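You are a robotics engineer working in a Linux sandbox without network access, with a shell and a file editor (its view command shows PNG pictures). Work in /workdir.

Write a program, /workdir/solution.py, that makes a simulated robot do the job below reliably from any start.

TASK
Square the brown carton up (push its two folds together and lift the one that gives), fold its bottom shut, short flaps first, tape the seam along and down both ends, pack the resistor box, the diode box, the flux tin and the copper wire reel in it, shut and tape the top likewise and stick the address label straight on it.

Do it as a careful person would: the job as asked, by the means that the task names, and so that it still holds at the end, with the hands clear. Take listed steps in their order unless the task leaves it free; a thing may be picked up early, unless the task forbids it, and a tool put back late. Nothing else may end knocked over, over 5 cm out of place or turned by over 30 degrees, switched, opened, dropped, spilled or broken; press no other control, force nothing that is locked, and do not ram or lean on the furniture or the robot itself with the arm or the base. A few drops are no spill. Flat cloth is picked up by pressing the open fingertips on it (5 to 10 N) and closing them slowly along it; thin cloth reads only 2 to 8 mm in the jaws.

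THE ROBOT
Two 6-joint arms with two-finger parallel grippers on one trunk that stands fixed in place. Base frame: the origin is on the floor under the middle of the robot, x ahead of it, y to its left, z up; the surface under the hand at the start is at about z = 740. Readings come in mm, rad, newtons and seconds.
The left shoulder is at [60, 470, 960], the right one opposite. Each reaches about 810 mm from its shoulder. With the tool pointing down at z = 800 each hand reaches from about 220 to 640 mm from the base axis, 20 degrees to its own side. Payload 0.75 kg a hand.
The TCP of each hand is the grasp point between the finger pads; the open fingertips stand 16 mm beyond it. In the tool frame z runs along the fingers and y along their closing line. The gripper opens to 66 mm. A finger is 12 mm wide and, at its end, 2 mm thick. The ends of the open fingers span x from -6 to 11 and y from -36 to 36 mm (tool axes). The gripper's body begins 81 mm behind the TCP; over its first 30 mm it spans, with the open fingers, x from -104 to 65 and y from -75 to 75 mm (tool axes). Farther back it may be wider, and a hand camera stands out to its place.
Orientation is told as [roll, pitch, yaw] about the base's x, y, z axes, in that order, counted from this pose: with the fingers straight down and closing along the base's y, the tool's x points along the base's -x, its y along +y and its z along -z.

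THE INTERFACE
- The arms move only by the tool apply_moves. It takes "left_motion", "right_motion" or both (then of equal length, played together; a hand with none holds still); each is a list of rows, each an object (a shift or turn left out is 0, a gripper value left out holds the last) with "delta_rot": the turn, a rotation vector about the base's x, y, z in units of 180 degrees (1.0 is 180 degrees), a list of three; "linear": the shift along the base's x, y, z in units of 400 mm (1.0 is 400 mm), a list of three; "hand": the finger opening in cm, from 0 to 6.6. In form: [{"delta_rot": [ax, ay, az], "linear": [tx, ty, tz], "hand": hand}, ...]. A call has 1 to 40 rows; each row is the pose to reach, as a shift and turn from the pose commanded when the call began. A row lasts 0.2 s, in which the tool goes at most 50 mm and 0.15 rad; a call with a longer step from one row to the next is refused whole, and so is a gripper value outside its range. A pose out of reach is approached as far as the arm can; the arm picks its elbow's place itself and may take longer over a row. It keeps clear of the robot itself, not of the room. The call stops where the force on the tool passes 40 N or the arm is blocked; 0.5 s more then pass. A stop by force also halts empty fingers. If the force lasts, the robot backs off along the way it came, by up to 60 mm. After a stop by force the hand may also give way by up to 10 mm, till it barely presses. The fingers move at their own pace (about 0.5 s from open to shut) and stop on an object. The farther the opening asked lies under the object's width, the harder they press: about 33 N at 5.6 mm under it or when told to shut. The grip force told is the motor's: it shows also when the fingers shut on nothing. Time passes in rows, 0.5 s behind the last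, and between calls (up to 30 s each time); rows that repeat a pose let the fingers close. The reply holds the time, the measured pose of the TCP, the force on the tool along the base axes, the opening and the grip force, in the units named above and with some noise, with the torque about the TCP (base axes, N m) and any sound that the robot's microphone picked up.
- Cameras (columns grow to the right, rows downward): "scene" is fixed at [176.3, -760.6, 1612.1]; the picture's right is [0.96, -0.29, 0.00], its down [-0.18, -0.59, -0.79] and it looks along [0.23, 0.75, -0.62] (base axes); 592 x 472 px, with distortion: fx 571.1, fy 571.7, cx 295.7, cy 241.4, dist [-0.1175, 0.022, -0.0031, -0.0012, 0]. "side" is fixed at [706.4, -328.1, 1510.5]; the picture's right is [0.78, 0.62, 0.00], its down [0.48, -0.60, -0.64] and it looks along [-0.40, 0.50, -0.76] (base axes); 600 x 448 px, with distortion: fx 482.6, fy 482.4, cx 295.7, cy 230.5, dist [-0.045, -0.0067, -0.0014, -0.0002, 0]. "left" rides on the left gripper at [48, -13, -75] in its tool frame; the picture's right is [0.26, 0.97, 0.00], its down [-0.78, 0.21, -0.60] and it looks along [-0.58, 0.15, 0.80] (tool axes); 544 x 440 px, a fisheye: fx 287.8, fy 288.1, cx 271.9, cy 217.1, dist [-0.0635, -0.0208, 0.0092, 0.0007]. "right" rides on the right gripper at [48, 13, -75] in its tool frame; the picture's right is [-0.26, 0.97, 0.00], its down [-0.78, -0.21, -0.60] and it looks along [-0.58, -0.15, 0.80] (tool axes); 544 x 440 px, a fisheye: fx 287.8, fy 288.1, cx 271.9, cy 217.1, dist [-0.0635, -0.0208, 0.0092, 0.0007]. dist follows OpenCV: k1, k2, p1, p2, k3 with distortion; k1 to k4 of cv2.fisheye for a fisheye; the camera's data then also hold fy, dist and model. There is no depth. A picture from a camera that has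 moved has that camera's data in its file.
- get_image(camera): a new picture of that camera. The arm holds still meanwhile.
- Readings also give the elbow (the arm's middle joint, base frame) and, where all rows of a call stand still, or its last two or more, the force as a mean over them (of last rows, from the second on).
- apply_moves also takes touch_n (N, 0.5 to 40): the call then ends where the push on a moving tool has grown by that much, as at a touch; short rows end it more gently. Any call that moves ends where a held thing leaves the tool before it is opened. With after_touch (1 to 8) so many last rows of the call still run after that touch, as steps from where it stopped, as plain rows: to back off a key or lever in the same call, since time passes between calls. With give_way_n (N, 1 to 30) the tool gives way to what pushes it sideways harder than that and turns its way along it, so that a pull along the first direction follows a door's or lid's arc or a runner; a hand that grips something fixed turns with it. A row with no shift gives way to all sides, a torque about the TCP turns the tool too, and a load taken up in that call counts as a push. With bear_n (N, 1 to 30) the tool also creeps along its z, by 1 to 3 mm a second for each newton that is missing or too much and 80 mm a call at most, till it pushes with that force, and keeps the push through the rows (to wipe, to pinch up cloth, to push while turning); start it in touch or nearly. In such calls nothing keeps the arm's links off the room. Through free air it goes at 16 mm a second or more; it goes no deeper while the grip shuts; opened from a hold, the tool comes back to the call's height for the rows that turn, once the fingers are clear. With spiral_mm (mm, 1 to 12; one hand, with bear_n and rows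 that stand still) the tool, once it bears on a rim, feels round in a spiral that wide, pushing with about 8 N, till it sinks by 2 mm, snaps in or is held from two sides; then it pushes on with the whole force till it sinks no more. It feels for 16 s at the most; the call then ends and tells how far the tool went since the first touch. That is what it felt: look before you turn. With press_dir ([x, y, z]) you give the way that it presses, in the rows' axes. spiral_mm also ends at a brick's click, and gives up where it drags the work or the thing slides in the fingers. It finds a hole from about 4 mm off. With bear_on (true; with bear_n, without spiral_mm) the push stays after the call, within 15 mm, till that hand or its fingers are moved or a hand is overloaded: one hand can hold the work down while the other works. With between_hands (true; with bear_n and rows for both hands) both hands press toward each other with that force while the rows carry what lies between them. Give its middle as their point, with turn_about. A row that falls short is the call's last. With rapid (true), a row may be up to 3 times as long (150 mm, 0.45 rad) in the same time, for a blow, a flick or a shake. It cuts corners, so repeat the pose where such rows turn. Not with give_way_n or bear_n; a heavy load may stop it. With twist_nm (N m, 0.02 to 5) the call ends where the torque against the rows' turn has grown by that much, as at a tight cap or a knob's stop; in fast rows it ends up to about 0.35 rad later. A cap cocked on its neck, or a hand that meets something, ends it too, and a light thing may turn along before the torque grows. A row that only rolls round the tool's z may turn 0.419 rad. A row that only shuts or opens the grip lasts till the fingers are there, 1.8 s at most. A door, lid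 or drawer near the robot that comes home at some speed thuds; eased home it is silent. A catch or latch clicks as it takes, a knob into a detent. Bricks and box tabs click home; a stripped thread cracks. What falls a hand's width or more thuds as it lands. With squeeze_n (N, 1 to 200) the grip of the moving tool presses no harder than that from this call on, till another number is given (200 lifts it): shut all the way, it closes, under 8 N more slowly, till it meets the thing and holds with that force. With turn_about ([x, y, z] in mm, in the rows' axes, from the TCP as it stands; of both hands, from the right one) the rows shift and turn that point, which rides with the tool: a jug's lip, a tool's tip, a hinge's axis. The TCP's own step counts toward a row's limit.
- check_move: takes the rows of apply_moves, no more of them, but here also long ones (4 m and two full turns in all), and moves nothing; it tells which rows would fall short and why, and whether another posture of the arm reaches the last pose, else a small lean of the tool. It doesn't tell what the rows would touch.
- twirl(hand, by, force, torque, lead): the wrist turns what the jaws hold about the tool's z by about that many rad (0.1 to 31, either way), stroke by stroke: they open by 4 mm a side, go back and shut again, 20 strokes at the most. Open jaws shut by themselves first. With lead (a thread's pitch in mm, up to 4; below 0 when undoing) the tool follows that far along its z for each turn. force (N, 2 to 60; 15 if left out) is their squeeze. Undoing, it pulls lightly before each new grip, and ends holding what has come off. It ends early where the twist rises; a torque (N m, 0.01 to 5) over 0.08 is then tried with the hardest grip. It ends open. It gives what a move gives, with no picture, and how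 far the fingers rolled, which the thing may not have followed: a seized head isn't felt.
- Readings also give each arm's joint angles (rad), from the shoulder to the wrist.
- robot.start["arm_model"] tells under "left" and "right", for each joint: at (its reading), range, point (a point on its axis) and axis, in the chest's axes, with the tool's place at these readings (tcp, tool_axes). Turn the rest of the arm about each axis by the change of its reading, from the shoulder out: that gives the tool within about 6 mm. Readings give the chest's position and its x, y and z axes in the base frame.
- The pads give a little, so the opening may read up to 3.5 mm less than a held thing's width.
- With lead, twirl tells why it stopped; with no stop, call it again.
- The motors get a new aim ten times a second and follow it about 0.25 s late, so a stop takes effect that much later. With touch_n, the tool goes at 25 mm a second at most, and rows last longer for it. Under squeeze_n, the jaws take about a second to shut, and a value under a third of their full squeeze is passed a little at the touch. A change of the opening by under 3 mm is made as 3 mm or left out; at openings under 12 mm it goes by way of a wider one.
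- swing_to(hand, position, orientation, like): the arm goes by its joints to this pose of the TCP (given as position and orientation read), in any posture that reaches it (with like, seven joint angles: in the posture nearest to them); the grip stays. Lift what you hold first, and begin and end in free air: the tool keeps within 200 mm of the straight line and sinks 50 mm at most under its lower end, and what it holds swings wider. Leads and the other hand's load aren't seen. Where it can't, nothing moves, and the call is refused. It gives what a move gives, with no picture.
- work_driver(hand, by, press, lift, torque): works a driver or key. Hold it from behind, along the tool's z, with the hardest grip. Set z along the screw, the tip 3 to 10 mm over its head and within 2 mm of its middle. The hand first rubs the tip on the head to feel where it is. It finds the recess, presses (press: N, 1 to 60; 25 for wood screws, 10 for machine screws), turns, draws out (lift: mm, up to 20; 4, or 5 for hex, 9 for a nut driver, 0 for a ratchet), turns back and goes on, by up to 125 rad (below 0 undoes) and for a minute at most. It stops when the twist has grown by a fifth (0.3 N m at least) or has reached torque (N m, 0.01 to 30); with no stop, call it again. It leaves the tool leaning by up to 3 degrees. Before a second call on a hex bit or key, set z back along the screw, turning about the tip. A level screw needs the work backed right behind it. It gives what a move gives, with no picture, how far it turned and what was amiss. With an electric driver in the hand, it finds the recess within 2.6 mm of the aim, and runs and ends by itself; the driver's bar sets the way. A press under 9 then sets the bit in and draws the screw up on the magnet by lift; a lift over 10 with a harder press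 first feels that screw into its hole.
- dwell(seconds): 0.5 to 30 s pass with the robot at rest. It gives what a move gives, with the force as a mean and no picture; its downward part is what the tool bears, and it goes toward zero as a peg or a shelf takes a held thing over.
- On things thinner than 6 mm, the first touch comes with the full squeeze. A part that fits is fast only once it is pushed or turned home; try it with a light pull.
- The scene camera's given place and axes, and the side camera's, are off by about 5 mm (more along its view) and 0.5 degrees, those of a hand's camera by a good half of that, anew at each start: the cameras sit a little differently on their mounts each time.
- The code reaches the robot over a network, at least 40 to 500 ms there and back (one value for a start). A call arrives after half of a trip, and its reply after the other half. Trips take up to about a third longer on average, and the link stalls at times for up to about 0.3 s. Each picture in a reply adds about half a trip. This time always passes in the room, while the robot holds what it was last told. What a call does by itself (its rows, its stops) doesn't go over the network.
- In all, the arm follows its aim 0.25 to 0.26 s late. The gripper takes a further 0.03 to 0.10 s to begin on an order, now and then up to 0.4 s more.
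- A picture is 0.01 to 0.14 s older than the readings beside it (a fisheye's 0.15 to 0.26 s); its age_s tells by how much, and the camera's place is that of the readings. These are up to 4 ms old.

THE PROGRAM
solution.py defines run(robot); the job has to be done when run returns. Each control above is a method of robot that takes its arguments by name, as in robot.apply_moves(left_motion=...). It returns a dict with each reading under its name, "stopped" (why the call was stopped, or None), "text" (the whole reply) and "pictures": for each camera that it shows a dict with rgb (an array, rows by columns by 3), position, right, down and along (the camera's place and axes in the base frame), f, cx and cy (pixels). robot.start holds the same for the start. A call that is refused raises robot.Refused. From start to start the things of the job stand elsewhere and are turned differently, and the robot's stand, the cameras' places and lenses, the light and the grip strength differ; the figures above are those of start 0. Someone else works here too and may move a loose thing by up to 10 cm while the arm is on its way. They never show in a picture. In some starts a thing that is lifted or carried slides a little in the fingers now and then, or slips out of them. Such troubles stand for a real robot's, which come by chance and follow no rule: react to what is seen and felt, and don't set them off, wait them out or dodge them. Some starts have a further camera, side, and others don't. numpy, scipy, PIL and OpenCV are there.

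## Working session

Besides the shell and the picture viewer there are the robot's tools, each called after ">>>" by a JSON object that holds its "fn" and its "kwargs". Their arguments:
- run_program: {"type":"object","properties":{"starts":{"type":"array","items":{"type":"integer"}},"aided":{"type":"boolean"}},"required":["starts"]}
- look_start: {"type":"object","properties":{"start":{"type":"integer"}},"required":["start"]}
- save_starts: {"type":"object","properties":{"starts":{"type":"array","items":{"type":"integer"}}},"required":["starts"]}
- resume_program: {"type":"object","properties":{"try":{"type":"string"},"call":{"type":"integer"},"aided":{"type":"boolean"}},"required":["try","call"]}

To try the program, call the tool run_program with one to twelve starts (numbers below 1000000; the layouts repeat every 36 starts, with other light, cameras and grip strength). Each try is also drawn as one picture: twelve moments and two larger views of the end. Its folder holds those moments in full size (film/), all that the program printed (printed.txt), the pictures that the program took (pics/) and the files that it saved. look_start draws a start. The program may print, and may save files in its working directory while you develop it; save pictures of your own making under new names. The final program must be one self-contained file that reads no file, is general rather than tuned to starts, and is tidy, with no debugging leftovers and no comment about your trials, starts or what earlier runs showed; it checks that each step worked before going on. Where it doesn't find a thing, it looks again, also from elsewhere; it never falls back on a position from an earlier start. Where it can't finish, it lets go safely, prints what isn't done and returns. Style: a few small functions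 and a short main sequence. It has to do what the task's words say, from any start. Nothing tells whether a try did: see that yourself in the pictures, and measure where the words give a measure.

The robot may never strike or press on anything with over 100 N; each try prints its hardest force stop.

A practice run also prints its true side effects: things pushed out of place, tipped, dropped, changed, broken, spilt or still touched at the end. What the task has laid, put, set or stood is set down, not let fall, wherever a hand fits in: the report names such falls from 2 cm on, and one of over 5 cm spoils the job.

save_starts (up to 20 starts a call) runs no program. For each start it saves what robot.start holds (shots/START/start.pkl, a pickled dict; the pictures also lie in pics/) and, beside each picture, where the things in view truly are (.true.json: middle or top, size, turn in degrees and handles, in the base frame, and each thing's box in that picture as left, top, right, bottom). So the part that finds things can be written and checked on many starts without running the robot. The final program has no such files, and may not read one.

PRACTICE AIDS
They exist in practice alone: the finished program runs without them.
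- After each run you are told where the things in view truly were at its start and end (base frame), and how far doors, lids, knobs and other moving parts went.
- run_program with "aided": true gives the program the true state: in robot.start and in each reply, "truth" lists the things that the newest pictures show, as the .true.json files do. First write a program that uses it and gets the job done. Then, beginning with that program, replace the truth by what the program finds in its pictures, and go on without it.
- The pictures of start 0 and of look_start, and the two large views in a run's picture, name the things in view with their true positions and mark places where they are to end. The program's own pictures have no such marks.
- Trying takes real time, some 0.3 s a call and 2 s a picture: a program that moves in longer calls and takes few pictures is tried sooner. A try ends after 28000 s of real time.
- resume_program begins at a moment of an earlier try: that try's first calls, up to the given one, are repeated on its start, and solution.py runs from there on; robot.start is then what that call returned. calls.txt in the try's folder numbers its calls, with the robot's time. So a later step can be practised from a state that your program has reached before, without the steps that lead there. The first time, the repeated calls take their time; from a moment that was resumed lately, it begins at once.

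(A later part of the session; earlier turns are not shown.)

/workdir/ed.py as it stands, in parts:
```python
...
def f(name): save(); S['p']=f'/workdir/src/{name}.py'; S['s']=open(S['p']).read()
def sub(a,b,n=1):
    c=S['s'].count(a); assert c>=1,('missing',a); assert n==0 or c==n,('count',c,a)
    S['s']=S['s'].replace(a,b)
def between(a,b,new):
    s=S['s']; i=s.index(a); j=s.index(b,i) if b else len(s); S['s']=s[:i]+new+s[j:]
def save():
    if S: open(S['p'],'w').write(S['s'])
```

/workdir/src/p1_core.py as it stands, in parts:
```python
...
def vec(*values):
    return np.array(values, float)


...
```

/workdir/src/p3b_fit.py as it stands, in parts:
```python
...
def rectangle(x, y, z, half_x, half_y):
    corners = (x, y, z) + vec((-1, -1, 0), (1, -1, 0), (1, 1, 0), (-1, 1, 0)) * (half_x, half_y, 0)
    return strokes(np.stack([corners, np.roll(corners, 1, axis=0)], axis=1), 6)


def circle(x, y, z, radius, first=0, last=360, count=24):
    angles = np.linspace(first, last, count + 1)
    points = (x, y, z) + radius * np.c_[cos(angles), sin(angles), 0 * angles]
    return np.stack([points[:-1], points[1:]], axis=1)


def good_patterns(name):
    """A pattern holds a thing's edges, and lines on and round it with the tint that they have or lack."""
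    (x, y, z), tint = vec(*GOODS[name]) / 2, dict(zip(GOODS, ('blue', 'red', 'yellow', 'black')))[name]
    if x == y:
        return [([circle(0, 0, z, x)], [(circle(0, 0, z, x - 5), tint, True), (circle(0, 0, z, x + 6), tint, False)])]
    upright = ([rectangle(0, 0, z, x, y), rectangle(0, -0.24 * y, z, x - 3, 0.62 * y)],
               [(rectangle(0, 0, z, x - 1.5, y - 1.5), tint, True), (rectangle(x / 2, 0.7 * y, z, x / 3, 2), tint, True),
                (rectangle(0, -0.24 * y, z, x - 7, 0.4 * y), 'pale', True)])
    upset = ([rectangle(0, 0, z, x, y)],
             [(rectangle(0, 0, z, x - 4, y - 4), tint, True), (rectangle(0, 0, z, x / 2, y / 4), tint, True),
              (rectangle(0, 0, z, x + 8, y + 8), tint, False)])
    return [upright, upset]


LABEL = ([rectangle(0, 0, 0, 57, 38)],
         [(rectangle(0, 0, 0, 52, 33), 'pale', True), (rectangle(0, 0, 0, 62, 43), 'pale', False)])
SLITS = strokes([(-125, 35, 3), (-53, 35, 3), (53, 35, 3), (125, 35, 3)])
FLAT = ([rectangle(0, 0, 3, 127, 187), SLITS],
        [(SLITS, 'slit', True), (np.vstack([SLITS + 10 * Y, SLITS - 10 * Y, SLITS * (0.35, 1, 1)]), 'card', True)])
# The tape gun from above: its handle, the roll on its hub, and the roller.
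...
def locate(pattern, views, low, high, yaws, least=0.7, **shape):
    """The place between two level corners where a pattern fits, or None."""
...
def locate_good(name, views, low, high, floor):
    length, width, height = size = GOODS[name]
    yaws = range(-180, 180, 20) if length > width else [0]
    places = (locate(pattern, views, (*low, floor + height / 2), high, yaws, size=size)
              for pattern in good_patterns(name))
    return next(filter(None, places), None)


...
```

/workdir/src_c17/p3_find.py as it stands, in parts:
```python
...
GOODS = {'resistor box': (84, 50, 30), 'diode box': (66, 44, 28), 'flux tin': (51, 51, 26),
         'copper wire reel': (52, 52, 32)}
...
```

```bash
cd /workdir; cat src/p1_core.py
```

```text
"""Square up, pack, tape and label a carton with two arms and their hand cameras.

Lengths are in mm, forces in N, joint angles in rad and all other angles in degrees.
A pose is a pair (position of the TCP, rotation matrix of the tool) in the base frame.
"""
import contextlib
import itertools

import cv2
import numpy as np
from scipy.spatial.transform import Rotation

HANDS = LEFT, RIGHT = 'left', 'right'
X, Y, Z = np.eye(3)
TABLE = 740.0
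DOWN = np.diag([-1.0, 1.0, -1.0])
TIP = np.array([0.0, 0.0, 16.0])
OPEN = 66


class Setback(Exception):
    """A move was stopped or a check failed; the step may be tried again."""


class Unfinished(Exception):
    """A step has failed for good."""


# ---------------------------------------------------------------- geometry

def vec(*values):
    return np.array(values, float)


def norm(v):
    return np.linalg.norm(v, axis=-1)


def sin(angle):
    return np.sin(np.radians(angle))


def cos(angle):
    return np.cos(np.radians(angle))


def turn(axis, angle):
    return cv2.Rodrigues(axis * np.radians(angle))[0]


def turn_between(a, b):
    return Rotation.from_matrix(b @ a.T).as_rotvec()


def aim(heading, tilt, spin=0):
    """The tool leaning from straight down toward a heading, then spun about its fingers."""
    return turn(Z, heading) @ turn(Y, -tilt) @ DOWN @ turn(Z, spin)


def at(point, R, local=TIP):
    """The pose that puts a point of the tool, by default its tip, on a point of the room."""
    return vec(*point) - R @ local, R


def raised(pose, dz):
    """A pose, or each pose of a station, moved up."""
    if isinstance(pose, dict):
        return {hand: raised(one, dz) for hand, one in pose.items()}
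    return pose[0] + dz * Z, pose[1]


def blend(a, b, t):
    return a[0] + (b[0] - a[0]) * t, cv2.Rodrigues(turn_between(a[1], b[1]) * t)[0] @ a[1]


def steps_between(a, b, mm, rad):
    return int(np.ceil(max(1, norm(b[0] - a[0]) / mm, norm(turn_between(a[1], b[1])) / rad)))


class Place:
    """The frame of a thing on the table: its middle, its heading and its shape values."""

    def __init__(self, p, yaw, **shape):
        self.p, self.yaw, self.R, self.shape = vec(*p), yaw, turn(Z, yaw), shape

    def point(self, x, y, z):
        return self.p + self.R @ (x, y, z)

    def pose(self, point, R, local=TIP):
        return at(self.point(*point), self.R @ R, local)

    def local(self, point):
        return (point - self.p) @ self.R

    def shifted(self, x=0, y=0, z=0, **shape):
        return Place(self.point(x, y, z), self.yaw, **{**self.shape, **shape})


# ---------------------------------------------------------------- the arms' model

SIDE = {LEFT: 1, RIGHT: -1}
SHOULDER = {LEFT: vec(60, 470, 960), RIGHT: vec(60, -470, 960)}
UPPER_ARM, FOREARM, WRIST_TO_TCP = vec(60, 0, 300), 300.0, 199.7
LOW = vec(-3.054, -1.815, 0.035, -3.054, -1.833, -3.054)
HIGH = vec(3.054, 1.222, 3.107, 3.054, 2.199, 3.054)
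# How far each joint sags per N m of weight, and how far friction makes it trail.
SAG = vec(0, 3.6, 1.5, 12, 8, 0) / 1000
TRAIL, TRAIL_PER_NM = vec(2.4, 5, 5, 3, 3.5, 2) / 1000, vec(0, 2, 1.3, 0, 0, 0) / 1000
STIFFNESS = vec(130, 260, 260, 60, 60, 30)
# Balls (x, y, z, radius) that cover the gripper's body and cameras, in the tool frame.
BODY = np.array([(-8, y, -91, 22) for y in (-60, -30, 0, 30, 60)]
                + [(x, y, -91, 16) for x in (-25, 12) for y in (-62, 62)]
                + [(55, 0, -85, 24), (30, 0, -95, 20), (-95, 0, -118, 32), (-55, 0, -118, 18),
                   (0, 0, -130, 35), (0, 0, -165, 35)], float)
FINGER = np.array([(3, 1, 12, 5), (3, 2, -5, 9), (0, 5, -28, 15), (0, 4, -55, 24)], float)


def chain(hand, q):
    """Joint axes, points on them, and the pose, for joint angles q."""
    deg = np.degrees(q) * vec(-SIDE[hand], 1, 1, -SIDE[hand], 1, -SIDE[hand])
    frames = list(itertools.accumulate(map(turn, (Z, Y, Y, Z, Y, Z), deg), np.matmul))
    axes = [F[:, 1] if k in (1, 2, 4) else -SIDE[hand] * F[:, 2] for k, F in enumerate(frames)]
    elbow = SHOULDER[hand] + frames[1] @ UPPER_ARM
    wrist = elbow + frames[2][:, 2] * FOREARM
    points = [SHOULDER[hand]] * 2 + [elbow] + [wrist] * 3
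    return np.array(axes), np.array(points), wrist + frames[5][:, 2] * WRIST_TO_TCP, frames[5]


def forward(hand, q):
    return chain(hand, q)[2:]


def inverse(hand, pose, bend=1):
    """Joint angles for a pose, with the wrist bent the way that the sign of bend tells."""
    w = pose[0] - pose[1][:, 2] * WRIST_TO_TCP - SHOULDER[hand]
    heading, out, upper = np.arctan2(w[1], w[0]), norm(w[:2]), norm(UPPER_ARM)
    inner = (upper ** 2 + w @ w - FOREARM ** 2) / (2 * upper * norm(w))
    lean = np.arctan2(out, w[2]) - np.arccos(min(inner, 1))
    q2 = lean - np.arctan2(UPPER_ARM[0], UPPER_ARM[2])
    q3 = (np.arctan2(out - upper * np.sin(lean), w[2] - upper * np.cos(lean)) - q2) % (2 * np.pi)
    M = (turn(Z, np.degrees(heading)) @ turn(Y, np.degrees(q2 + q3))).T @ pose[1]
    b, s = np.copysign(1, bend), -SIDE[hand]
    return vec(s * heading, q2, q3, s * np.arctan2(b * M[1, 2], b * M[0, 2]),
               b * np.arccos(np.clip(M[2, 2], -1, 1)), s * np.arctan2(b * M[2, 1], -b * M[2, 0]))


def within_reach(hand, pose, reach=602):
    """The pose, drawn toward the shoulder if the arm would be stretched out for it."""
    out = pose[0] - pose[1][:, 2] * WRIST_TO_TCP - SHOULDER[hand]
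    return pose[0] - out * max(0, 1 - reach / norm(out)), pose[1]


def leeway(q):
    """How far joint angles are from their limits, a straight elbow and a straight wrist."""
    return min((q - LOW).min(), (HIGH - q).min(), q[2] - 0.3, abs(q[4]) - 0.15)


def weight_torques(hand, q):
    axes, points, _, R = chain(hand, q)
    elbow, wrist = points[2:4]
    masses = ((0.8, 0.3 * points[0] + 0.7 * elbow, 1), (0.7, (elbow + wrist) / 2, 2),
              (0.8, wrist + R @ (-8, 0, 91), 4))
    return sum(-9.81e-3 * kg * np.cross(axes, centre - points)[:, 2] * (np.arange(6) <= last)
               for kg, centre, last in masses)


def hand_balls(pose, width=OPEN):
    finger = FINGER + (0, width / 2, 0, 0)
    balls = np.vstack([BODY, finger, finger * (1, -1, 1, 1)])
    return np.c_[pose[0] + balls[:, :3] @ pose[1].T, balls[:, 3]]


def arm_balls(hand, q):
    axes, points, p, R = chain(hand, q)
    upper = points[2] - points[0]
    corner = points[0] + 0.96 * upper - 0.19 * np.cross(axes[1], upper)
    links = np.vstack([np.linspace(points[3], points[2], 7), corner, (corner + points[0]) / 2])
    return np.vstack([hand_balls((p, R)), np.c_[links, np.full(len(links), 40)]])


# ---------------------------------------------------------------- free paths

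# Blocks (middle, axes, half sizes) to travel clear of: all that lies on the table or on the
# robot's plate, the wall on the left, the leaning cards, the robot's rear frame and bases.
CARDS = vec(760, 0, 800), turn(Y, 20), vec(100, 900, 280)
ROOM = [(vec(400, 0, 700), np.eye(3), vec(900, 900, 135)), (vec(0, 740, 900), np.eye(3), vec(900, 100, 900)),
        CARDS, (vec(-215, 0, 900), np.eye(3), vec(100, 300, 900))]
REST = {LEFT: at((330, 430, 1080), aim(-30, 15)), RIGHT: at((290, -300, 1030), aim(35, 25))}
BASES = [(p - 55 * Z, np.eye(3), vec(70, 70, 90)) for p in SHOULDER.values()]


def clearance(balls, blocks):
    return min(((norm(np.maximum(abs((balls[:, :3] - p) @ R) - half, 0)) - balls[:, 3]).min()
                for p, R, half in blocks), default=np.inf)


def joint_path(knots, step):
    return np.vstack([np.linspace(a, b, int(abs(b - a).max() / step) + 2)[1:]
                      for a, b in zip(knots, knots[1:])])


def route(room, start, goal):
    """Knots in joint space from start to goal, bent where room(q) tells of too little clearance."""
    def cost(knots):
        return sum(max(0, min(25, *(r - 3 + 40 * abs(q - e).max() for e, r in ends)) - room(q)) ** 2
                   for q in joint_path(knots, 0.1))

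    ends, rng = [(start, room(start)), (goal, room(goal))], np.random.default_rng(0)
    best = straight = np.linspace(start, goal, 5)
    lowest = cost(best)
    for _ in range(300):
        if lowest < 10:
            break
        trial = best.copy()
        trial[1:4] += np.outer(rng.integers(0, 2, 3), rng.normal(0, rng.choice((0.05, 0.15, 0.3)), 6))
        price = cost(trial)
        if price < lowest:
            best, lowest = trial, price
    for joints, share in itertools.product((*np.eye(6), np.ones(6)), (1, 0.7, 0.4)):
        trial = best - share * joints * (best - straight)
        if abs(trial - best).max() > 0.01 and cost(trial) <= max(lowest, 10):
            best = trial
    return best


# ---------------------------------------------------------------- moving the arms

class Arm:
    """One arm. Its goals are true poses; what it is told makes up for offsets, sag and friction."""

    def __init__(self, rig, hand):
        self.rig, self.hand = rig, hand
        self.offsets, self.mount, self.blind, self.table = np.zeros(6), np.zeros(6), None, None
        self.heading, self.learned = np.zeros(6), np.zeros((2, 6))
        self.push, self.lever, self.weight = np.zeros(3), TIP, 0
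        self.goal, self.q, self.told = self.pose(), self.joints(), self.reading()

    def read(self, name):
        return self.rig.last[f'{self.hand}_{name}']

    def reading(self):
        return vec(*self.read('position')), Rotation.from_euler('xyz', self.read('orientation')).as_matrix() @ DOWN

    def joints(self):
        return np.delete(self.read('joint angles'), 2)

    def width(self):
        return self.read('gripper_width')

    def pose(self):
        (p, R), q = self.reading(), self.joints()
        (p0, R0), (p1, R1) = forward(self.hand, q), forward(self.hand, q + self.offsets)
        return p + p1 - p0, R1 @ R0.T @ R

    def tip(self, local=TIP):
        p, R = self.pose()
        return p + R @ local

    def error(self):
        """The way to the goal: mm, and rad as mm on a lever of 200."""
        p, R = self.pose()
        return np.r_[self.goal[0] - p, 200 * turn_between(R, self.goal[1])]

    def order(self, pose):
        """Take a pose as the goal and work out what the motors have to be told for it."""
        pose = within_reach(self.hand, pose)
        q = inverse(self.hand, pose, self.q[4])
        self.heading = np.clip(self.heading + (q - self.q) / 0.004, -1, 1)
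        self.learned *= np.exp(-abs(q - self.q).max())
        self.q, self.goal, load = q, pose, weight_torques(self.hand, q)
        axes, points, p, R = chain(self.hand, q)
        work = (np.cross(axes, p + R @ self.lever - points) @ self.push
                + np.cross(axes, p + R @ TIP - points)[:, 2] * self.weight)
        lead = (work / 1000 / STIFFNESS - SAG * load + self.heading * (TRAIL + TRAIL_PER_NM * abs(load))
                + (self.learned[0] * (1 - self.heading) + self.learned[1] * (1 + self.heading)) / 2)
        p1, R1 = forward(self.hand, q - self.offsets + lead)
        return pose[0] + p1 - p, R1 @ R.T @ pose[1]

    def learn(self):
        """Move the edges of each joint's friction band by the error that is left."""
        axes, points, p, _ = chain(self.hand, self.q)
        J = np.vstack([np.cross(axes, p - points).T, 200 * axes.T])
        miss = J.T @ np.linalg.solve(J @ J.T + 400 * np.eye(6), self.error())
        for j in np.flatnonzero(abs(miss) > 0.0015):
            edge, before = int(miss[j] > 0), self.heading[j]
            self.heading[j] = np.sign(miss[j])
            if before * self.heading[j] > 0.5:
                self.learned[:, j] += miss[j]
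            else:
                self.learned[edge, j] += miss[j] / 2
                self.learned[1 - edge, j] += miss[j] * abs(before)
        self.learned = np.clip(self.learned, -0.04, 0.04)

    def swing(self, pose, bend):
        """Go by the joints, which also makes the commanded pose known."""
        self.q, self.heading = inverse(self.hand, pose, bend), np.zeros(6)
        p, R = self.order(pose)
        self.rig.call('swing_to', hand=self.hand, position=list(p), like=list(np.insert(self.q, 2, 0)),
                      orientation=list(Rotation.from_matrix(R @ DOWN).as_euler('xyz')))
        self.told = p, R

    def anchor(self):
        """Stop pushing and take the place where the hand stands as its goal."""
        self.push, self.learned = np.zeros(3), np.zeros((2, 6))
        try:
            self.swing(self.pose(), self.joints()[4])
        except Setback:
            self.told = self.reading()

    def go(self, *poses, push=None, exact=False, **options):
        if push is not None:
            self.push = vec(*push)
        self.rig.move({self.hand: poses}, **options)
        if exact:
            self.rig.settle(self.hand)

    def shift(self, x=0, y=0, z=0, **options):
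        self.go((self.goal[0] + (x, y, z), self.goal[1]), **options)

    def land(self, pose, push):
        """Come down in small steps and press. Returns how far over the pose a high surface has made it stay."""
        for up in (11, 7, 3):
            self.go(raised(pose, up), mm=4)
            if self.error()[2] < -4:
                break
        up = max(0, up - self.error()[2] - 4.5)
        self.go(raised(pose, up), push=push, mm=4, hold=1)
        return up

    def rise(self, height, local=TIP):
        higher = raised(self.goal, max(1, height - self.tip(local)[2]))
        self.go(within_reach(self.hand, higher, 570), push=(0, 0, 0))

    def grip(self, width, hold=2):
        self.go(self.goal, width=width, hold=hold)

    def gauge(self):
        """A function of joint angles: the clearance from the room, the carton, the other arm and the limits."""
        other, = (arm_balls(arm.hand, arm.q) for arm in self.rig.arms.values() if arm is not self)
        blocks = ROOM + self.rig.blocks

        def room(q):
            balls = arm_balls(self.hand, q)
            apart = norm(balls[:, None, :3] - other[:, :3]) - balls[:, None, 3] - other[:, 3]
            return min(clearance(balls, blocks), clearance(balls[:-2], BASES), apart.min(), 15 + 200 * leeway(q))
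        return room

    def travel(self, pose, width=None, mm=46):
        """Go through free air."""
        self.push = np.zeros(3)
        goal = inverse(self.hand, pose, self.q[4])
        if abs(goal - self.q).max() > 0.001 or width and abs(width - self.width()) > 3:
            path = joint_path(route(self.gauge(), self.q, goal), 0.13)
            self.go(*[forward(self.hand, q) for q in path], width=width, mm=mm, rad=0.14)


class Rig:
    """Both arms, the newest readings and what is known of the things on the table."""

    def __init__(self, robot):
        self.robot, self.last = robot, dict(robot.start)
        self.arms = {hand: Arm(self, hand) for hand in HANDS}
        self.left, self.right = self.arms.values()
        self.carton = self.seen = self.survey = self.label = self.taken = self.corner = None
        self.gun = self.gun_home = self.grip = None
        self.known, self.holding, self.sounds = {}, set(), ''

    @property
    def blocks(self):
        return [block_of(self.carton)] if self.carton else []

    def call(self, name, **arguments):
        try:
            self.last.update(getattr(self.robot, name)(**arguments))
        except self.robot.Refused as refusal:
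            raise Setback(f'{name} was refused: {refusal}') from None
        self.sounds += ''.join(line for line in self.last['text'].split('\n') if 'heard' in line)

    def wait(self, seconds):
        self.call('dwell', seconds=seconds)

    def move(self, paths, width=None, mm=30, rad=0.11, hold=0):
        """Lead hands through their lists of poses together, at mm and rad a row."""
        arms = [self.arms[hand] for hand in paths]
        rows = [[arm.told for arm in arms]]
        for goals in zip(*paths.values()):
            legs = [(arm.goal, goal) for arm, goal in zip(arms, goals)]
            count = max(steps_between(*leg, mm, rad) for leg in legs)
            for i in range(1, count + 1):
                jumps = list(zip(rows[-1], [arm.order(blend(*leg, i / count)) for arm, leg in zip(arms, legs)]))
                parts = max(steps_between(*jump, 48, 0.145) for jump in jumps)
                rows += [[blend(*jump, k / parts) for jump in jumps] for k in range(1, parts + 1)]
        rows = rows[1:] + rows[-1:] * hold
        for i in range(0, len(rows), 40):
            self.send(arms, rows[i:i + 40], width if isinstance(width, dict) else dict.fromkeys(paths, width))

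    def send(self, arms, rows, widths):
        motions = {}
        for arm, poses in zip(arms, zip(*rows)):
            jaws = {} if widths[arm.hand] is None else {'hand': widths[arm.hand] / 10}
            motions[f'{arm.hand}_motion'] = [
                dict(linear=list((p - arm.told[0]) / 400), **jaws,
                     delta_rot=list(turn_between(arm.told[1], R) / np.pi)) for p, R in poses]
            arm.told = poses[-1]
        try:
            self.call('apply_moves', **motions)
            if self.last['stopped'] or 'out of reach' in self.last['text']:
                raise Setback(self.last['stopped'] or 'a pose was out of reach')
        except Setback:
            for arm in self.arms.values():
                arm.anchor()
            raise

    def go(self, *stations, exact=False, **options):
        """Move one hand or both through stations, each given as {hand: pose}."""
        self.move({hand: [station[hand] for station in stations] for hand in stations[0]}, **options)
        if exact:
            self.settle(*stations[0])

    def travel(self, station, width=None):
        """Bring the hands of a station to their poses, and any other free hand to its rest."""
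        for hand in sorted(set(HANDS) - self.holding, key=lambda hand: (hand in station, hand)):
            self.arms[hand].travel(station.get(hand, REST[hand]), width if hand in station else None)

    def settle(self, *hands):
        """Work off what friction has left of the way, in free air."""
        for allowed in (1.5, 1.8, 2.3, 3, 4, 5):
            errors = {hand: self.arms[hand].error() for hand in hands}
            off = [hand for hand, e in errors.items() if max(norm(e[:3]), norm(e[3:]) / 1.6) > allowed]
            if not off:
                return
            for hand in off:
                self.arms[hand].learn()
            self.move({hand: [self.arms[hand].goal] for hand in off}, hold=1)
```

```bash
cd /workdir; cat > e1.py <<'EOF'
from ed import *
f('p3b_fit')
between('def good_patterns(name):', 'LABEL = (', '''def good_patterns(name):
    """A pattern holds a thing's edges, and lines on and round it with the tint that they have or lack.

    Each comes with the score that it has to reach. A box that has fallen may show its plain bottom.
    """
    (x, y, z), tint = vec(*GOODS[name]) / 2, dict(zip(GOODS, ('blue', 'red', 'yellow', 'black')))[name]
    if x == y:
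        disc = [circle(0, 0, z, x)], [(circle(0, 0, z, x - 5), tint, True), (circle(0, 0, z, x + 6), tint, False)]
        return [(disc, 0.7)]
    top = ([rectangle(0, 0, z, x, y), rectangle(0, -0.24 * y, z, x - 3, 0.62 * y)],
           [(rectangle(0, 0, z, x - 1.5, y - 1.5), tint, True), (rectangle(x / 2, 0.7 * y, z, x / 3, 2), tint, True),
            (rectangle(0, -0.24 * y, z, x - 7, 0.4 * y), 'pale', True)])
    bottom = ([rectangle(0, 0, z, x, y)],
              [(rectangle(0, 0, z, x - 4, y - 4), tint, True), (rectangle(0, 0, z, x / 2, y / 4), tint, True),
               (rectangle(0, 0, z, x + 8, y + 8), tint, False)])
    return [(top, 0.7), (bottom, 1.1)]


LABEL = (''')
sub('''    places = (locate(pattern, views, (*low, floor + height / 2), high, yaws, size=size)
              for pattern in good_patterns(name))''','''    places = (locate(pattern, views, (*low, floor + height / 2), high, yaws, least, size=size)
              for pattern, least in good_patterns(name))''')
save()
EOF
cat ed.py; python3 e1.py; sed -n 88,112p src/p3b_fit.py
```

```text
# from ed import *; f('p4_steps'); sub(a,b); between(a,b,new); save()
S={}
def f(name): save(); S['p']=f'/workdir/src/{name}.py'; S['s']=open(S['p']).read()
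def sub(a,b,n=1):
    c=S['s'].count(a); assert c>=1,('missing',a); assert n==0 or c==n,('count',c,a)
    S['s']=S['s'].replace(a,b)
def between(a,b,new):
    s=S['s']; i=s.index(a); j=s.index(b,i) if b else len(s); S['s']=s[:i]+new+s[j:]
def save():
    if S: open(S['p'],'w').write(S['s'])
    return np.stack([points[:-1], points[1:]], axis=1)


def good_patterns(name):
    """A pattern holds a thing's edges, and lines on and round it with the tint that they have or lack.

    Each comes with the score that it has to reach. A box that has fallen may show its plain bottom.
    """
    (x, y, z), tint = vec(*GOODS[name]) / 2, dict(zip(GOODS, ('blue', 'red', 'yellow', 'black')))[name]
    if x == y:
        disc = [circle(0, 0, z, x)], [(circle(0, 0, z, x - 5), tint, True), (circle(0, 0, z, x + 6), tint, False)]
        return [(disc, 0.7)]
    top = ([rectangle(0, 0, z, x, y), rectangle(0, -0.24 * y, z, x - 3, 0.62 * y)],
           [(rectangle(0, 0, z, x - 1.5, y - 1.5), tint, True), (rectangle(x / 2, 0.7 * y, z, x / 3, 2), tint, True),
            (rectangle(0, -0.24 * y, z, x - 7, 0.4 * y), 'pale', True)])
    bottom = ([rectangle(0, 0, z, x, y)],
              [(rectangle(0, 0, z, x - 4, y - 4), tint, True), (rectangle(0, 0, z, x / 2, y / 4), tint, True),
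               (rectangle(0, 0, z, x + 8, y + 8), tint, False)])
    return [(top, 0.7), (bottom, 1.1)]


LABEL = (LABEL = ([rectangle(0, 0, 0, 57, 38)],
         [(rectangle(0, 0, 0, 52, 33), 'pale', True), (rectangle(0, 0, 0, 62, 43), 'pale', False)])
SLITS = strokes([(-125, 35, 3), (-53, 35, 3), (53, 35, 3), (125, 35, 3)])
FLAT = ([rectangle(0, 0, 3, 127, 187), SLITS],
```

```bash
cd /workdir; sed -n 1,480p src/p4_steps.py
```

```text
# ---------------------------------------------------------------- steps that check themselves

def require(condition, complaint):
    if not condition:
        raise Setback(complaint)


def withdraw(g):
    """Put back the tape gun or a good if one is held, let go of all else and lift both hands clear."""
    for act in (put_gun_back, put_good_back, release, release):
        try:
            act(g)
        except Setback as why:
            print(f'while letting go: {why}')


def release(g):
    g.carton, g.survey = g.carton and g.carton.shifted(), None
    g.holding.clear()
    for arm in g.arms.values():
        arm.anchor()
        arm.weight = 0
        if arm.gauge()(arm.q) < 10:
            arm.grip(min(OPEN, arm.width() + 15))
            p, R = arm.goal
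            arm.go((p - 35 * R[:, 2] + 5 * Z, R), (p - 50 * R[:, 2] + 60 * Z, R), mm=10)
        if arm.q[4] < 0:
            arm.rise(980)
            arm.swing(REST[arm.hand], 1)


def step(name, tries=4):
    """Make a function a step of the job, which is begun afresh after a setback."""
    def decorate(act):
        def attempt(g, *arguments):
            for _ in range(tries):
                try:
                    return act(g, *arguments)
                except Setback as why:
                    print(f'{name.format(*arguments)}: {why}')
                    withdraw(g)
            raise Unfinished(name.format(*arguments))
        return attempt
    return decorate


@step('calibrate the arms')
def calibrate(g):
    views = []
    for hand, poses in CALIBRATION.items():
        for pose in poses:
            g.travel({hand: (vec(*pose[:3]), aim(*pose[3:]))}, OPEN)
            views.append(photograph(g.arms[hand]))
    errors, share = fit_errors(views)
    require(share > 0.25, 'the pictures do not agree')
    for arm, error in zip(g.arms.values(), errors):
        own = [view for view in views if view.hand == arm.hand]
        arm.offsets, arm.mount = np.split(error, 2)
        arm.blind = blind_spots(own)
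        arm.table = table_colour(own, arm.blind)
        arm.anchor()


# ---------------------------------------------------------------- the goods

def grasp(good, heading, tilt):
    """The pose that takes a good from above, across its width, toward its far end."""
    length, width, height = good.shape['size']
    ahead = turn(Z, heading) @ ((length - width) / 3 + 5, 0, height / 2 - 14)
    return at(good.p + ahead, aim(heading, tilt))


def behind(pose):
    """Where the hand looks at what it is to take with this pose."""
    return pose[0] - 110 * pose[1][:, 2] + 10 * Z, pose[1]


def fixtures(g):
    """The label, with the space under it, and its feeder."""
    return [block_of(g.label.shifted(x, 0, -38, size=size)) for x, size in ((0, (114, 76, 76)), (26, (120, 118, 76)))]


def obstacles(g, name):
    return [block_of(g.known[other]) for other in g.known if other != name] + fixtures(g) + g.blocks


def best_grasp(hand, good, blocks):
    """The clearance and the heading and tilt of the grasp that has the most room."""
    length, width, _ = good.shape['size']

    def room(heading, tilt):
        pose = grasp(good, heading, tilt)
        reach = min(leeway(inverse(hand, near)) for near in (pose, raised(pose, 110), behind(pose)))
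        balls = np.vstack([hand_balls(pose, min(OPEN, width + 18)), hand_balls(behind(pose)) + (0, 0, 0, -10)])
        return min(clearance(balls, blocks), 12, 400 * reach - 24)

    headings = good.yaw + np.arange(0, 360, 180 if length > width else 15)
    ways = [(room(*way), *way) for way in itertools.product(headings, (12, 20, 28, 36))]
    return max(ways, key=lambda way: way[0] - abs(way[2] - 20) / 8)


def slide(arm, start, end, force):
    """Press the fingertips on a thing and slide it over the table."""
    way = end[0] - start[0]
    arm.rig.travel({arm.hand: raised(start, 105)}, 20)
    arm.go(raised(start, 20), exact=True)
    up = arm.land(start, -force * Z)
    arm.go(raised(end, up), push=force * (0.4 * way / max(norm(way), 20) - Z), mm=8, rad=0.04, hold=1)
    arm.shift(z=100, push=(0, 0, 0))


def draw_out(g, name):
    """Slide a good away from the label if the open fingers would brush that."""
    good, label = g.known[name], g.label
    if max(best_grasp(hand, good, fixtures(g))[0] for hand in HANDS) < 4:
        top = good.point(0, 0, good.shape['size'][2] / 2 - 2)
        hand, R = max(((hand, aim(label.yaw - 45 * SIDE[hand], 14)) for hand in HANDS),
                      key=lambda way: leeway(inverse(way[0], at(top, way[1]))))
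        slide(g.arms[hand], at(top, R), at(top - 35 * label.R[:, 0], R), 6)
        g.survey = None
        find_good(g, name)


def straddle(arm, pose):
    """Lower the open fingers round a good. If one comes down on something, try a little to either side."""
    aside = 0
    for _ in range(3):
        goal = pose[0] + aside * pose[1][:, 1], pose[1]
        arm.go(raised(goal, 35), exact=True)
        arm.go(goal, mm=12)
        if arm.error()[2] > -9:
            return arm.rig.settle(arm.hand)
        aside = -aside or np.copysign(6, -arm.error()[:3] @ pose[1][:, 1])
    raise Setback('a finger comes down on it')


def pick(g, arm, name):
    """Lift a good, after a last look from just above it."""
    least = min(0, best_grasp(arm.hand, g.known[name], obstacles(g, name))[0]) - 4
    for _ in range(3):
        before = g.known[name]
        room, heading, tilt = best_grasp(arm.hand, before, obstacles(g, name))
        require(room > least, 'it has been moved to where this hand cannot take it')
        g.travel({arm.hand: behind(grasp(before, heading, tilt))}, OPEN)
        good = find_good(g, name, arm)
        swung = (good.yaw - before.yaw + 90) % 180 - 90
        if norm(good.p - before.p) < 15 and abs(swung) < 12:
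            break
    else:
        raise Setback('it does not stay in its place')
    pose, width = grasp(good, heading + swung, tilt), good.shape['size'][1]
    g.survey = None
    arm.go(raised(pose, 80), width=min(OPEN, width + 18))
    straddle(arm, pose)
    arm.grip(0)
    require(abs(arm.width() - width) < 6, 'it is not in the fingers')
    g.taken = arm, pose
    arm.go(raised(pose, 110))


def set_down(arm, pose, above):
    arm.travel(raised(pose, above), mm=25)
    arm.go(raised(pose, 45), exact=True)
    arm.go(raised(pose, 1), mm=8, hold=1)
    arm.rig.taken = None
    arm.grip(min(OPEN, arm.width() + 11), hold=3)
    arm.go(raised(pose, 40), mm=10)
    arm.go(raised(pose, above))


def put_good_back(g):
    if g.taken:
        (arm, pose), g.taken = g.taken, None
        if arm.width() > 20:
            arm.rise(950)
            set_down(arm, pose, 110)


def flat_spot(g):
    """Where the flat carton is opened: as far left as the tape gun leaves room for a finger."""
    return Place((368, min(g.gun.p[1] - 280, 288), 745), 0)


def in_the_way(g, points):
    """Whether any point lies under the flat carton, the finger at its right fold or the standing carton."""
    x, y = (points - flat_spot(g).point(0, -185, 0))[:, :2].T
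    corner = 46 + 0.3 * abs(points[:, 0] - 342)
    return np.any(((y > -12) | (abs(x) < 22) & (y > -62) | (points[:, 1] > corner)) & (x < 185))


def is_awkward(g, name):
    """Whether a good is in the way, or hard to take for the left hand, which is to pack it."""
    good = g.known[name]
    return in_the_way(g, outline(good, 0)) or best_grasp(LEFT, good, fixtures(g))[0] < 0


def parking_spot(g, hands, good, toward, others):
    """A hand and the free spot nearest to a point where it can put a good and the left hand can take it."""
    spots = [Place(g.corner + (x, y, good.p[2]), yaw, **good.shape) for x in range(32, 360, 7)
             for y in range(32, 330, 7) for yaw in (-90, -60, -120, -30, 0, 30)]
    packing = g.carton.shape['closed']
    for spot in sorted(spots, key=lambda spot: norm(spot.p[:2] - toward) + abs(spot.yaw + 80) / 8):
        rim = np.vstack([outline(spot, 5), spot.p])
        balls = np.c_[rim, np.zeros(len(rim))]
        if ((rim > g.corner).all() and (packing or not in_the_way(g, rim)) and clearance(balls, others) > 3
                and clearance(balls, g.blocks) > 20
                and best_grasp(LEFT, spot, others if packing else fixtures(g))[0] > 5):
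            for hand in hands:
                if best_grasp(hand, spot, others)[0] > 0:
                    return hand, spot
    return None, None


@step('move the {} out of the way')
def park(g, name, toward=None):
    """Returns False if there is no room for the good as yet."""
    find_goods(g)
    draw_out(g, name)
    good, others = g.known[name], obstacles(g, name)
    room = {hand: min(best_grasp(hand, good, others)[0], 4) for hand in HANDS}
    hands = [hand for hand in HANDS if room[hand] > max(room.values()) - 2]
    hand, spot = parking_spot(g, hands, good, toward or (good.p[0], -150), others)
    if spot and (norm(spot.p - good.p) > 8 or is_awkward(g, name)):
        pick(g, g.arms[hand], name)
        set_down(g.arms[hand], grasp(spot, *best_grasp(hand, spot, others)[1:]), 110)
        require(norm(find_good(g, name).p - spot.p) < 15, 'it is not where it was put')
    return bool(spot)


@step('find the things')
def find_things(g):
    g.gun_home = find_gun(g)
    find_carton(g)
    find_label(g)
    g.corner = np.min([find_good(g, name).p for name in GOODS], axis=0) * (1, 1, 0) - (48, 50, 0)


def clear_table(g):
    """Park the goods that are in the way, and move the others closer together if they need the room."""
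    find_things(g)
    for toward in ((480, -150), (480, -20), (280, -150), (480, -150)):
        for other in sorted(GOODS, key=lambda name: norm(g.known[name].p[:2] - toward)):
            if all([park(g, name) for name in GOODS if is_awkward(g, name)]):
                return
            park(g, other, toward)
    raise Unfinished('make room for the carton')


# ---------------------------------------------------------------- squaring up

def drag(g, flat, goal):
    """Slide the flat carton under pressing fingertips, so far off its middle that it also turns."""
    def turn_left(y):
        lever, way = flat.R @ (0, y, 0), goal.point(0, y, 0) - flat.point(0, y, 0)
        return abs(goal.yaw - flat.yaw - np.cross(lever, way)[2] / 500)

    y = min(range(-140, 141, 10), key=turn_left)
    slide(g.left, flat.pose((0, y, 3), aim(0, 0)), goal.pose((0, y, 3), aim(0, 0)), 10)
    g.carton = goal.shifted(**flat.shape)


def lay_ready(g):
    for _ in range(5):
        flat, goal = find_carton(g), flat_spot(g)
        x, y, _ = goal.local(flat.p)
        if abs(x) < 14 and abs(y) < 8 and abs(flat.yaw) < 5:
            return flat
        drag(g, flat, goal)
    raise Setback('the flat carton does not slide into place')


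def fold_cage(floor, hand, y, z, tilt=30, heading=85, grip=9.5):
    """Fingertips a little apart: the rear one is on the table when the front one meets the fold's hinge."""
    if hand == LEFT:
        return floor.pose((0, y, z + 4), aim(-90, tilt - 2, -90), vec(3, -5, 16))
    return floor.pose((0, y, z + 9.5), aim(heading, tilt, 90), vec(3, grip, 16))


def cage_folds(g, floor):
    """Feel for the table beside both folds and close in on them. Returns each hand's own floor."""
    def cages(out, left, right):
        return {hand: fold_cage(floors[hand], hand, SIDE[hand] * (185 + out), up)
                for hand, up in zip(HANDS, (left, right))}

    def feel(axis):
        for hand, pose in cages(0, 0, 0).items():
            floors[hand] = floors[hand].shifted(*(g.arms[hand].tip() - pose[0] - pose[1] @ TIP) @ floor.R * axis)

    floors = dict.fromkeys(HANDS, floor)
    g.travel(cages(15, 105, 105))
    g.go(cages(12, 20, 20), width={LEFT: 5, RIGHT: 15}, exact=True)
    g.left.land(cages(10, -3, 0)[LEFT], -4 * Z)
    g.right.go(cages(10, 0, -8)[RIGHT], push=-4 * Z, mm=5, hold=1)
    feel(Z)
    for narrower in (12, 9, 9):
        g.left.push, g.right.push = floor.R @ (0, -7, -2), floor.R @ (0, 7, -4)
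        g.go(cages(6, 0, -3), cages(-4, 0, -3), mm=4, hold=2)
        if norm(g.left.tip() - g.right.tip()) > 372:
            feel(Y)
            return floors
        g.left.push = g.right.push = -2 * Z
        g.go(cages(14, 0, 0), cages(14, 6, 6), mm=5)
        g.go(cages(12, 6, 6), cages(10, 0, -4), width={LEFT: None, RIGHT: narrower}, mm=4, hold=2)
    raise Setback('a fingertip slides over its fold')


def press_folds(g, floors, lift, shear, force, left_tilt=30):
    """Push the folds together along their diagonal, the right one lifted. Returns what is short of it."""
    diagonal = norm(vec(220 + 150 * cos(shear), 150 * sin(shear)))
    span = np.sqrt(diagonal ** 2 - lift ** 2)
    along = floors[LEFT].R @ (0, -span, lift) * force / diagonal
    g.left.push, g.right.push = along * (1, 1, 0), -along * (1, 1, 0.5)
    g.go({LEFT: fold_cage(floors[LEFT], LEFT, span - 185, 2 * (lift > 50), left_tilt),
          RIGHT: fold_cage(floors[RIGHT], RIGHT, -185, lift)}, mm=8, hold=1)
    return (g.right.error() - g.left.error())[:3] @ floors[LEFT].R[:, 1]


def pop(g, floors):
    """Lift the right fold and push till the carton gives and stands square."""
    for lift, shear, force in ((24, 2, 4), (24, 2, 10), (24, 2, 14), (24, 2, 19), (45, 18, 10)):
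        require(press_folds(g, floors, lift, shear, force) > -13, 'a finger has slipped off its fold')
    require(press_folds(g, floors, 72, 29, 6) < 7, 'neither fold gives')
    for way in ((105, 47, 4, 30), (127, 62, 3, 30), (140, 75, 3, 38), (142, 87, 3, 47)):
        press_folds(g, floors, *way)


def overfold(g, floor):
    """Lead the right fold over the top to the creases' stop and ease it back."""
    def arc(shear, up=0):
        return fold_cage(floor, RIGHT, -182 - 150 * cos(shear), 150 * sin(shear) - 13 + up,
                         np.interp(shear, (90, 135), (30, 46)), np.interp(shear, (90, 135), (85, 68)),
                         np.interp(shear, (110, 135), (9.5, 3)))

    g.right.go(arc(90), push=(0, 2, -10), hold=1)
    p, R = g.left.goal
    g.left.go((p + (0, 30, 30), R), (p + (0, 75, 200), R), push=(0, 0, 0))
    for shear in (100, 110, 120, 128, 135, 138):
        g.right.go(arc(shear), push=(0, 3, np.interp(shear, (100, 135), (-10, -4))), mm=8)
    g.right.go(*[arc(shear, up) for shear, up in ((125, 6), (110, 9), (100, 10), (90, 12), (82, 12))],
               push=(0, 0, 0), mm=6)
    g.right.shift(-10, -30, 40)


@step('square the carton up', tries=5)
def square_up(g):
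    if find_carton(g).shape['shear'] > 72:
        return
    flat = lay_ready(g)
    floors = cage_folds(g, flat.shifted(z=TABLE - flat.p[2]))
    g.carton = flat.shifted(3, -50, 73, shear=83)
    pop(g, floors)
    overfold(g, floors[RIGHT])
    require(find_carton(g).shape['shear'] > 72, 'it has sprung back')


def stand_up(g, grip, slant, goal, swivel):
    """Take the upper flap that points at the robot and stand the carton up by it, clear of the label, at the goal."""
    box = g.carton
    jaws = turn(Z, slant) @ np.array([Y, Z, X]).T

    def pose(pitch, along, round_by, lift=15):
        middle = box.p + (goal.p - box.p) * along + Y * np.interp(pitch, (0, 20, 75, 90), (0, 30, 45, 0))
        middle[2] = TABLE + lift + (box.p[2] - TABLE) * cos(pitch) + (goal.p[2] - TABLE) * sin(pitch)
        place = Place(middle, box.yaw + (goal.yaw + swivel - box.yaw) * round_by)
        return place.pose(turn(Y, pitch) @ (grip + 6 * (1 - along) * Z),
                          turn(Y, pitch) @ jaws @ turn(X, 15 * (1 - round_by)))

    p, R = pose(0, 0, 0, 0)
    before = p - 68 * turn(Z, box.yaw + slant) @ X, R
    g.travel({LEFT: raised(before, 45)}, 60)
    g.left.go(before, exact=True)
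    g.left.go((p, R), mm=12, exact=True)
    g.left.grip(0)
    require(g.left.width() > 1, 'the flap is not in the fingers')
    g.left.go(*[pose(*way) for way in ((0, 0, 0), (20, 0.15, 0), (40, 0.4, 0.05), (60, 0.7, 0.25), (75, 0.9, 0.5),
                                       (85, 1, 0.75), (90, 1, 1))], mm=15, exact=True)
    g.left.go(pose(90, 1, 1, -2), mm=5, hold=1)
    g.carton = goal


# ---------------------------------------------------------------- folding the flaps

def on_flap(box, flap, angle, off, R, radius, aside=0):
    """The tip at a radius from a flap's hinge and a distance off its outer face."""
    outward, reach, height = HINGES[flap]
    point = (outward * (reach - radius * sin(angle) + off * cos(angle)) + aside * abs(np.cross(Z, outward))
             + Z * (height + radius * cos(angle) + off * sin(angle)))
    return box.pose(point, R)


def fold(g, station, start, end, width):
    """Push flaps from one angle to another; station(angle, off) gives the hands' poses."""
    g.travel(raised(station(start, 45), 60), width)
    g.go(station(start, 45), station(start, 25), exact=True)
    g.go(*[station(angle, 5) for angle in np.linspace(start, end, 7)], mm=8, hold=10)
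    g.go(station(end - 20, 10), station(70, 10), station(45, 10), mm=8)
    g.go(raised(station(30, 35), 50))


def expect(g, **flaps):
    g.carton = g.carton.shifted(**flaps)


def clamp(g, arm):
    """Hold the standing carton by the long flap on this hand's side."""
    box = beside(find_carton(g), arm.hand)
    pose = box.pose((-30, -77, 96), aim(0, 48)) if arm is g.right else box.pose((0, 77, 96), aim(0, 0))
    arm.travel(raised(pose, 70), 50)
    arm.go(raised(pose, 45), exact=True)
    arm.go(pose, mm=12, exact=True)
    arm.grip(0)
    require(arm.width() > 1, 'the flap is not in the fingers')
    g.holding.add(arm.hand)


def unclamp(g, arm):
    arm.grip(40)
    arm.shift(z=80)
    g.holding.discard(arm.hand)


def crease(g, flap, seconds=5):
    """Straddle a short flap and its wall and squeeze, so that the flap stays down."""
    box, end = g.carton, HINGES[flap][0][0]

    def pose(inward, z):
        return box.pose((end * (109.5 - inward), -22, 47 + z), aim(-90, 10))

    g.travel({LEFT: pose(12, 100)}, OPEN)
    g.left.go(pose(12, 55), exact=True)
    g.left.go(pose(8, 10), pose(3, -27), mm=10, hold=1)
    with contextlib.suppress(Setback):
        g.left.grip(10, hold=5)
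    g.wait(seconds)
    g.left.go(pose(3, -27), width=OPEN, hold=3)
    g.left.go(pose(8, 0), pose(10, 25), mm=5)
    g.left.go(pose(10, 100))
    expect(g, **{flap: 94})


@step('stand the carton on its top flaps')
def stand_on_top(g):
    if find_carton(g).shape['lie'] == 'lying':
        stand_up(g, vec(-100, -25, 77), 15, carton_at((382, 186, 866), 32, shear=79), 90)
        g.holding.add(LEFT)
    require(find_carton(g).shape['lie'] == 'standing', 'it has slipped back')


@step('push the short bottom flaps in')
def push_shorts_singly(g):
    """The open tube would shear, so one hand holds a long flap while the other pushes."""
    if find_carton(g).shape['near'] < 42:
        if LEFT not in g.holding:
            clamp(g, g.left)
        box = beside(g.carton, LEFT)
        fold(g, lambda angle, off: {RIGHT: on_flap(box, 'near', angle, off, aim(20, 50), 58, 50)}, 0, 120, 0)
        g.carton = box.shifted(-4, near=60, shear=87)
        require(find_carton(g).shape['near'] > 42, 'the near one springs back')
    clamp(g, g.right)
    if LEFT in g.holding:
        unclamp(g, g.left)
    expect(g)
    if find_carton(g).shape['far'] < 42:
        box = beside(g.carton, RIGHT)
        fold(g, lambda angle, off: {LEFT: on_flap(box, 'far', angle, off, aim(-90, 20), 58, -48)}, 0, 105, 0)
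        expect(g, far=55)
        require(find_carton(g).shape['far'] > 42, 'the far one springs back')
    crease(g, 'far')
    unclamp(g, g.right)


def push_shorts(g, box):
    def station(angle, off):
        radius = np.interp(angle, (0, 60, 100), (62, 58, 48))
        return {LEFT: on_flap(box, 'far', angle, off, aim(0, -10), radius),
                RIGHT: on_flap(box, 'near', angle, off, aim(28, 60), radius)}

    fold(g, station, min(box.shape['near'], box.shape['far']), 108, 0)
```

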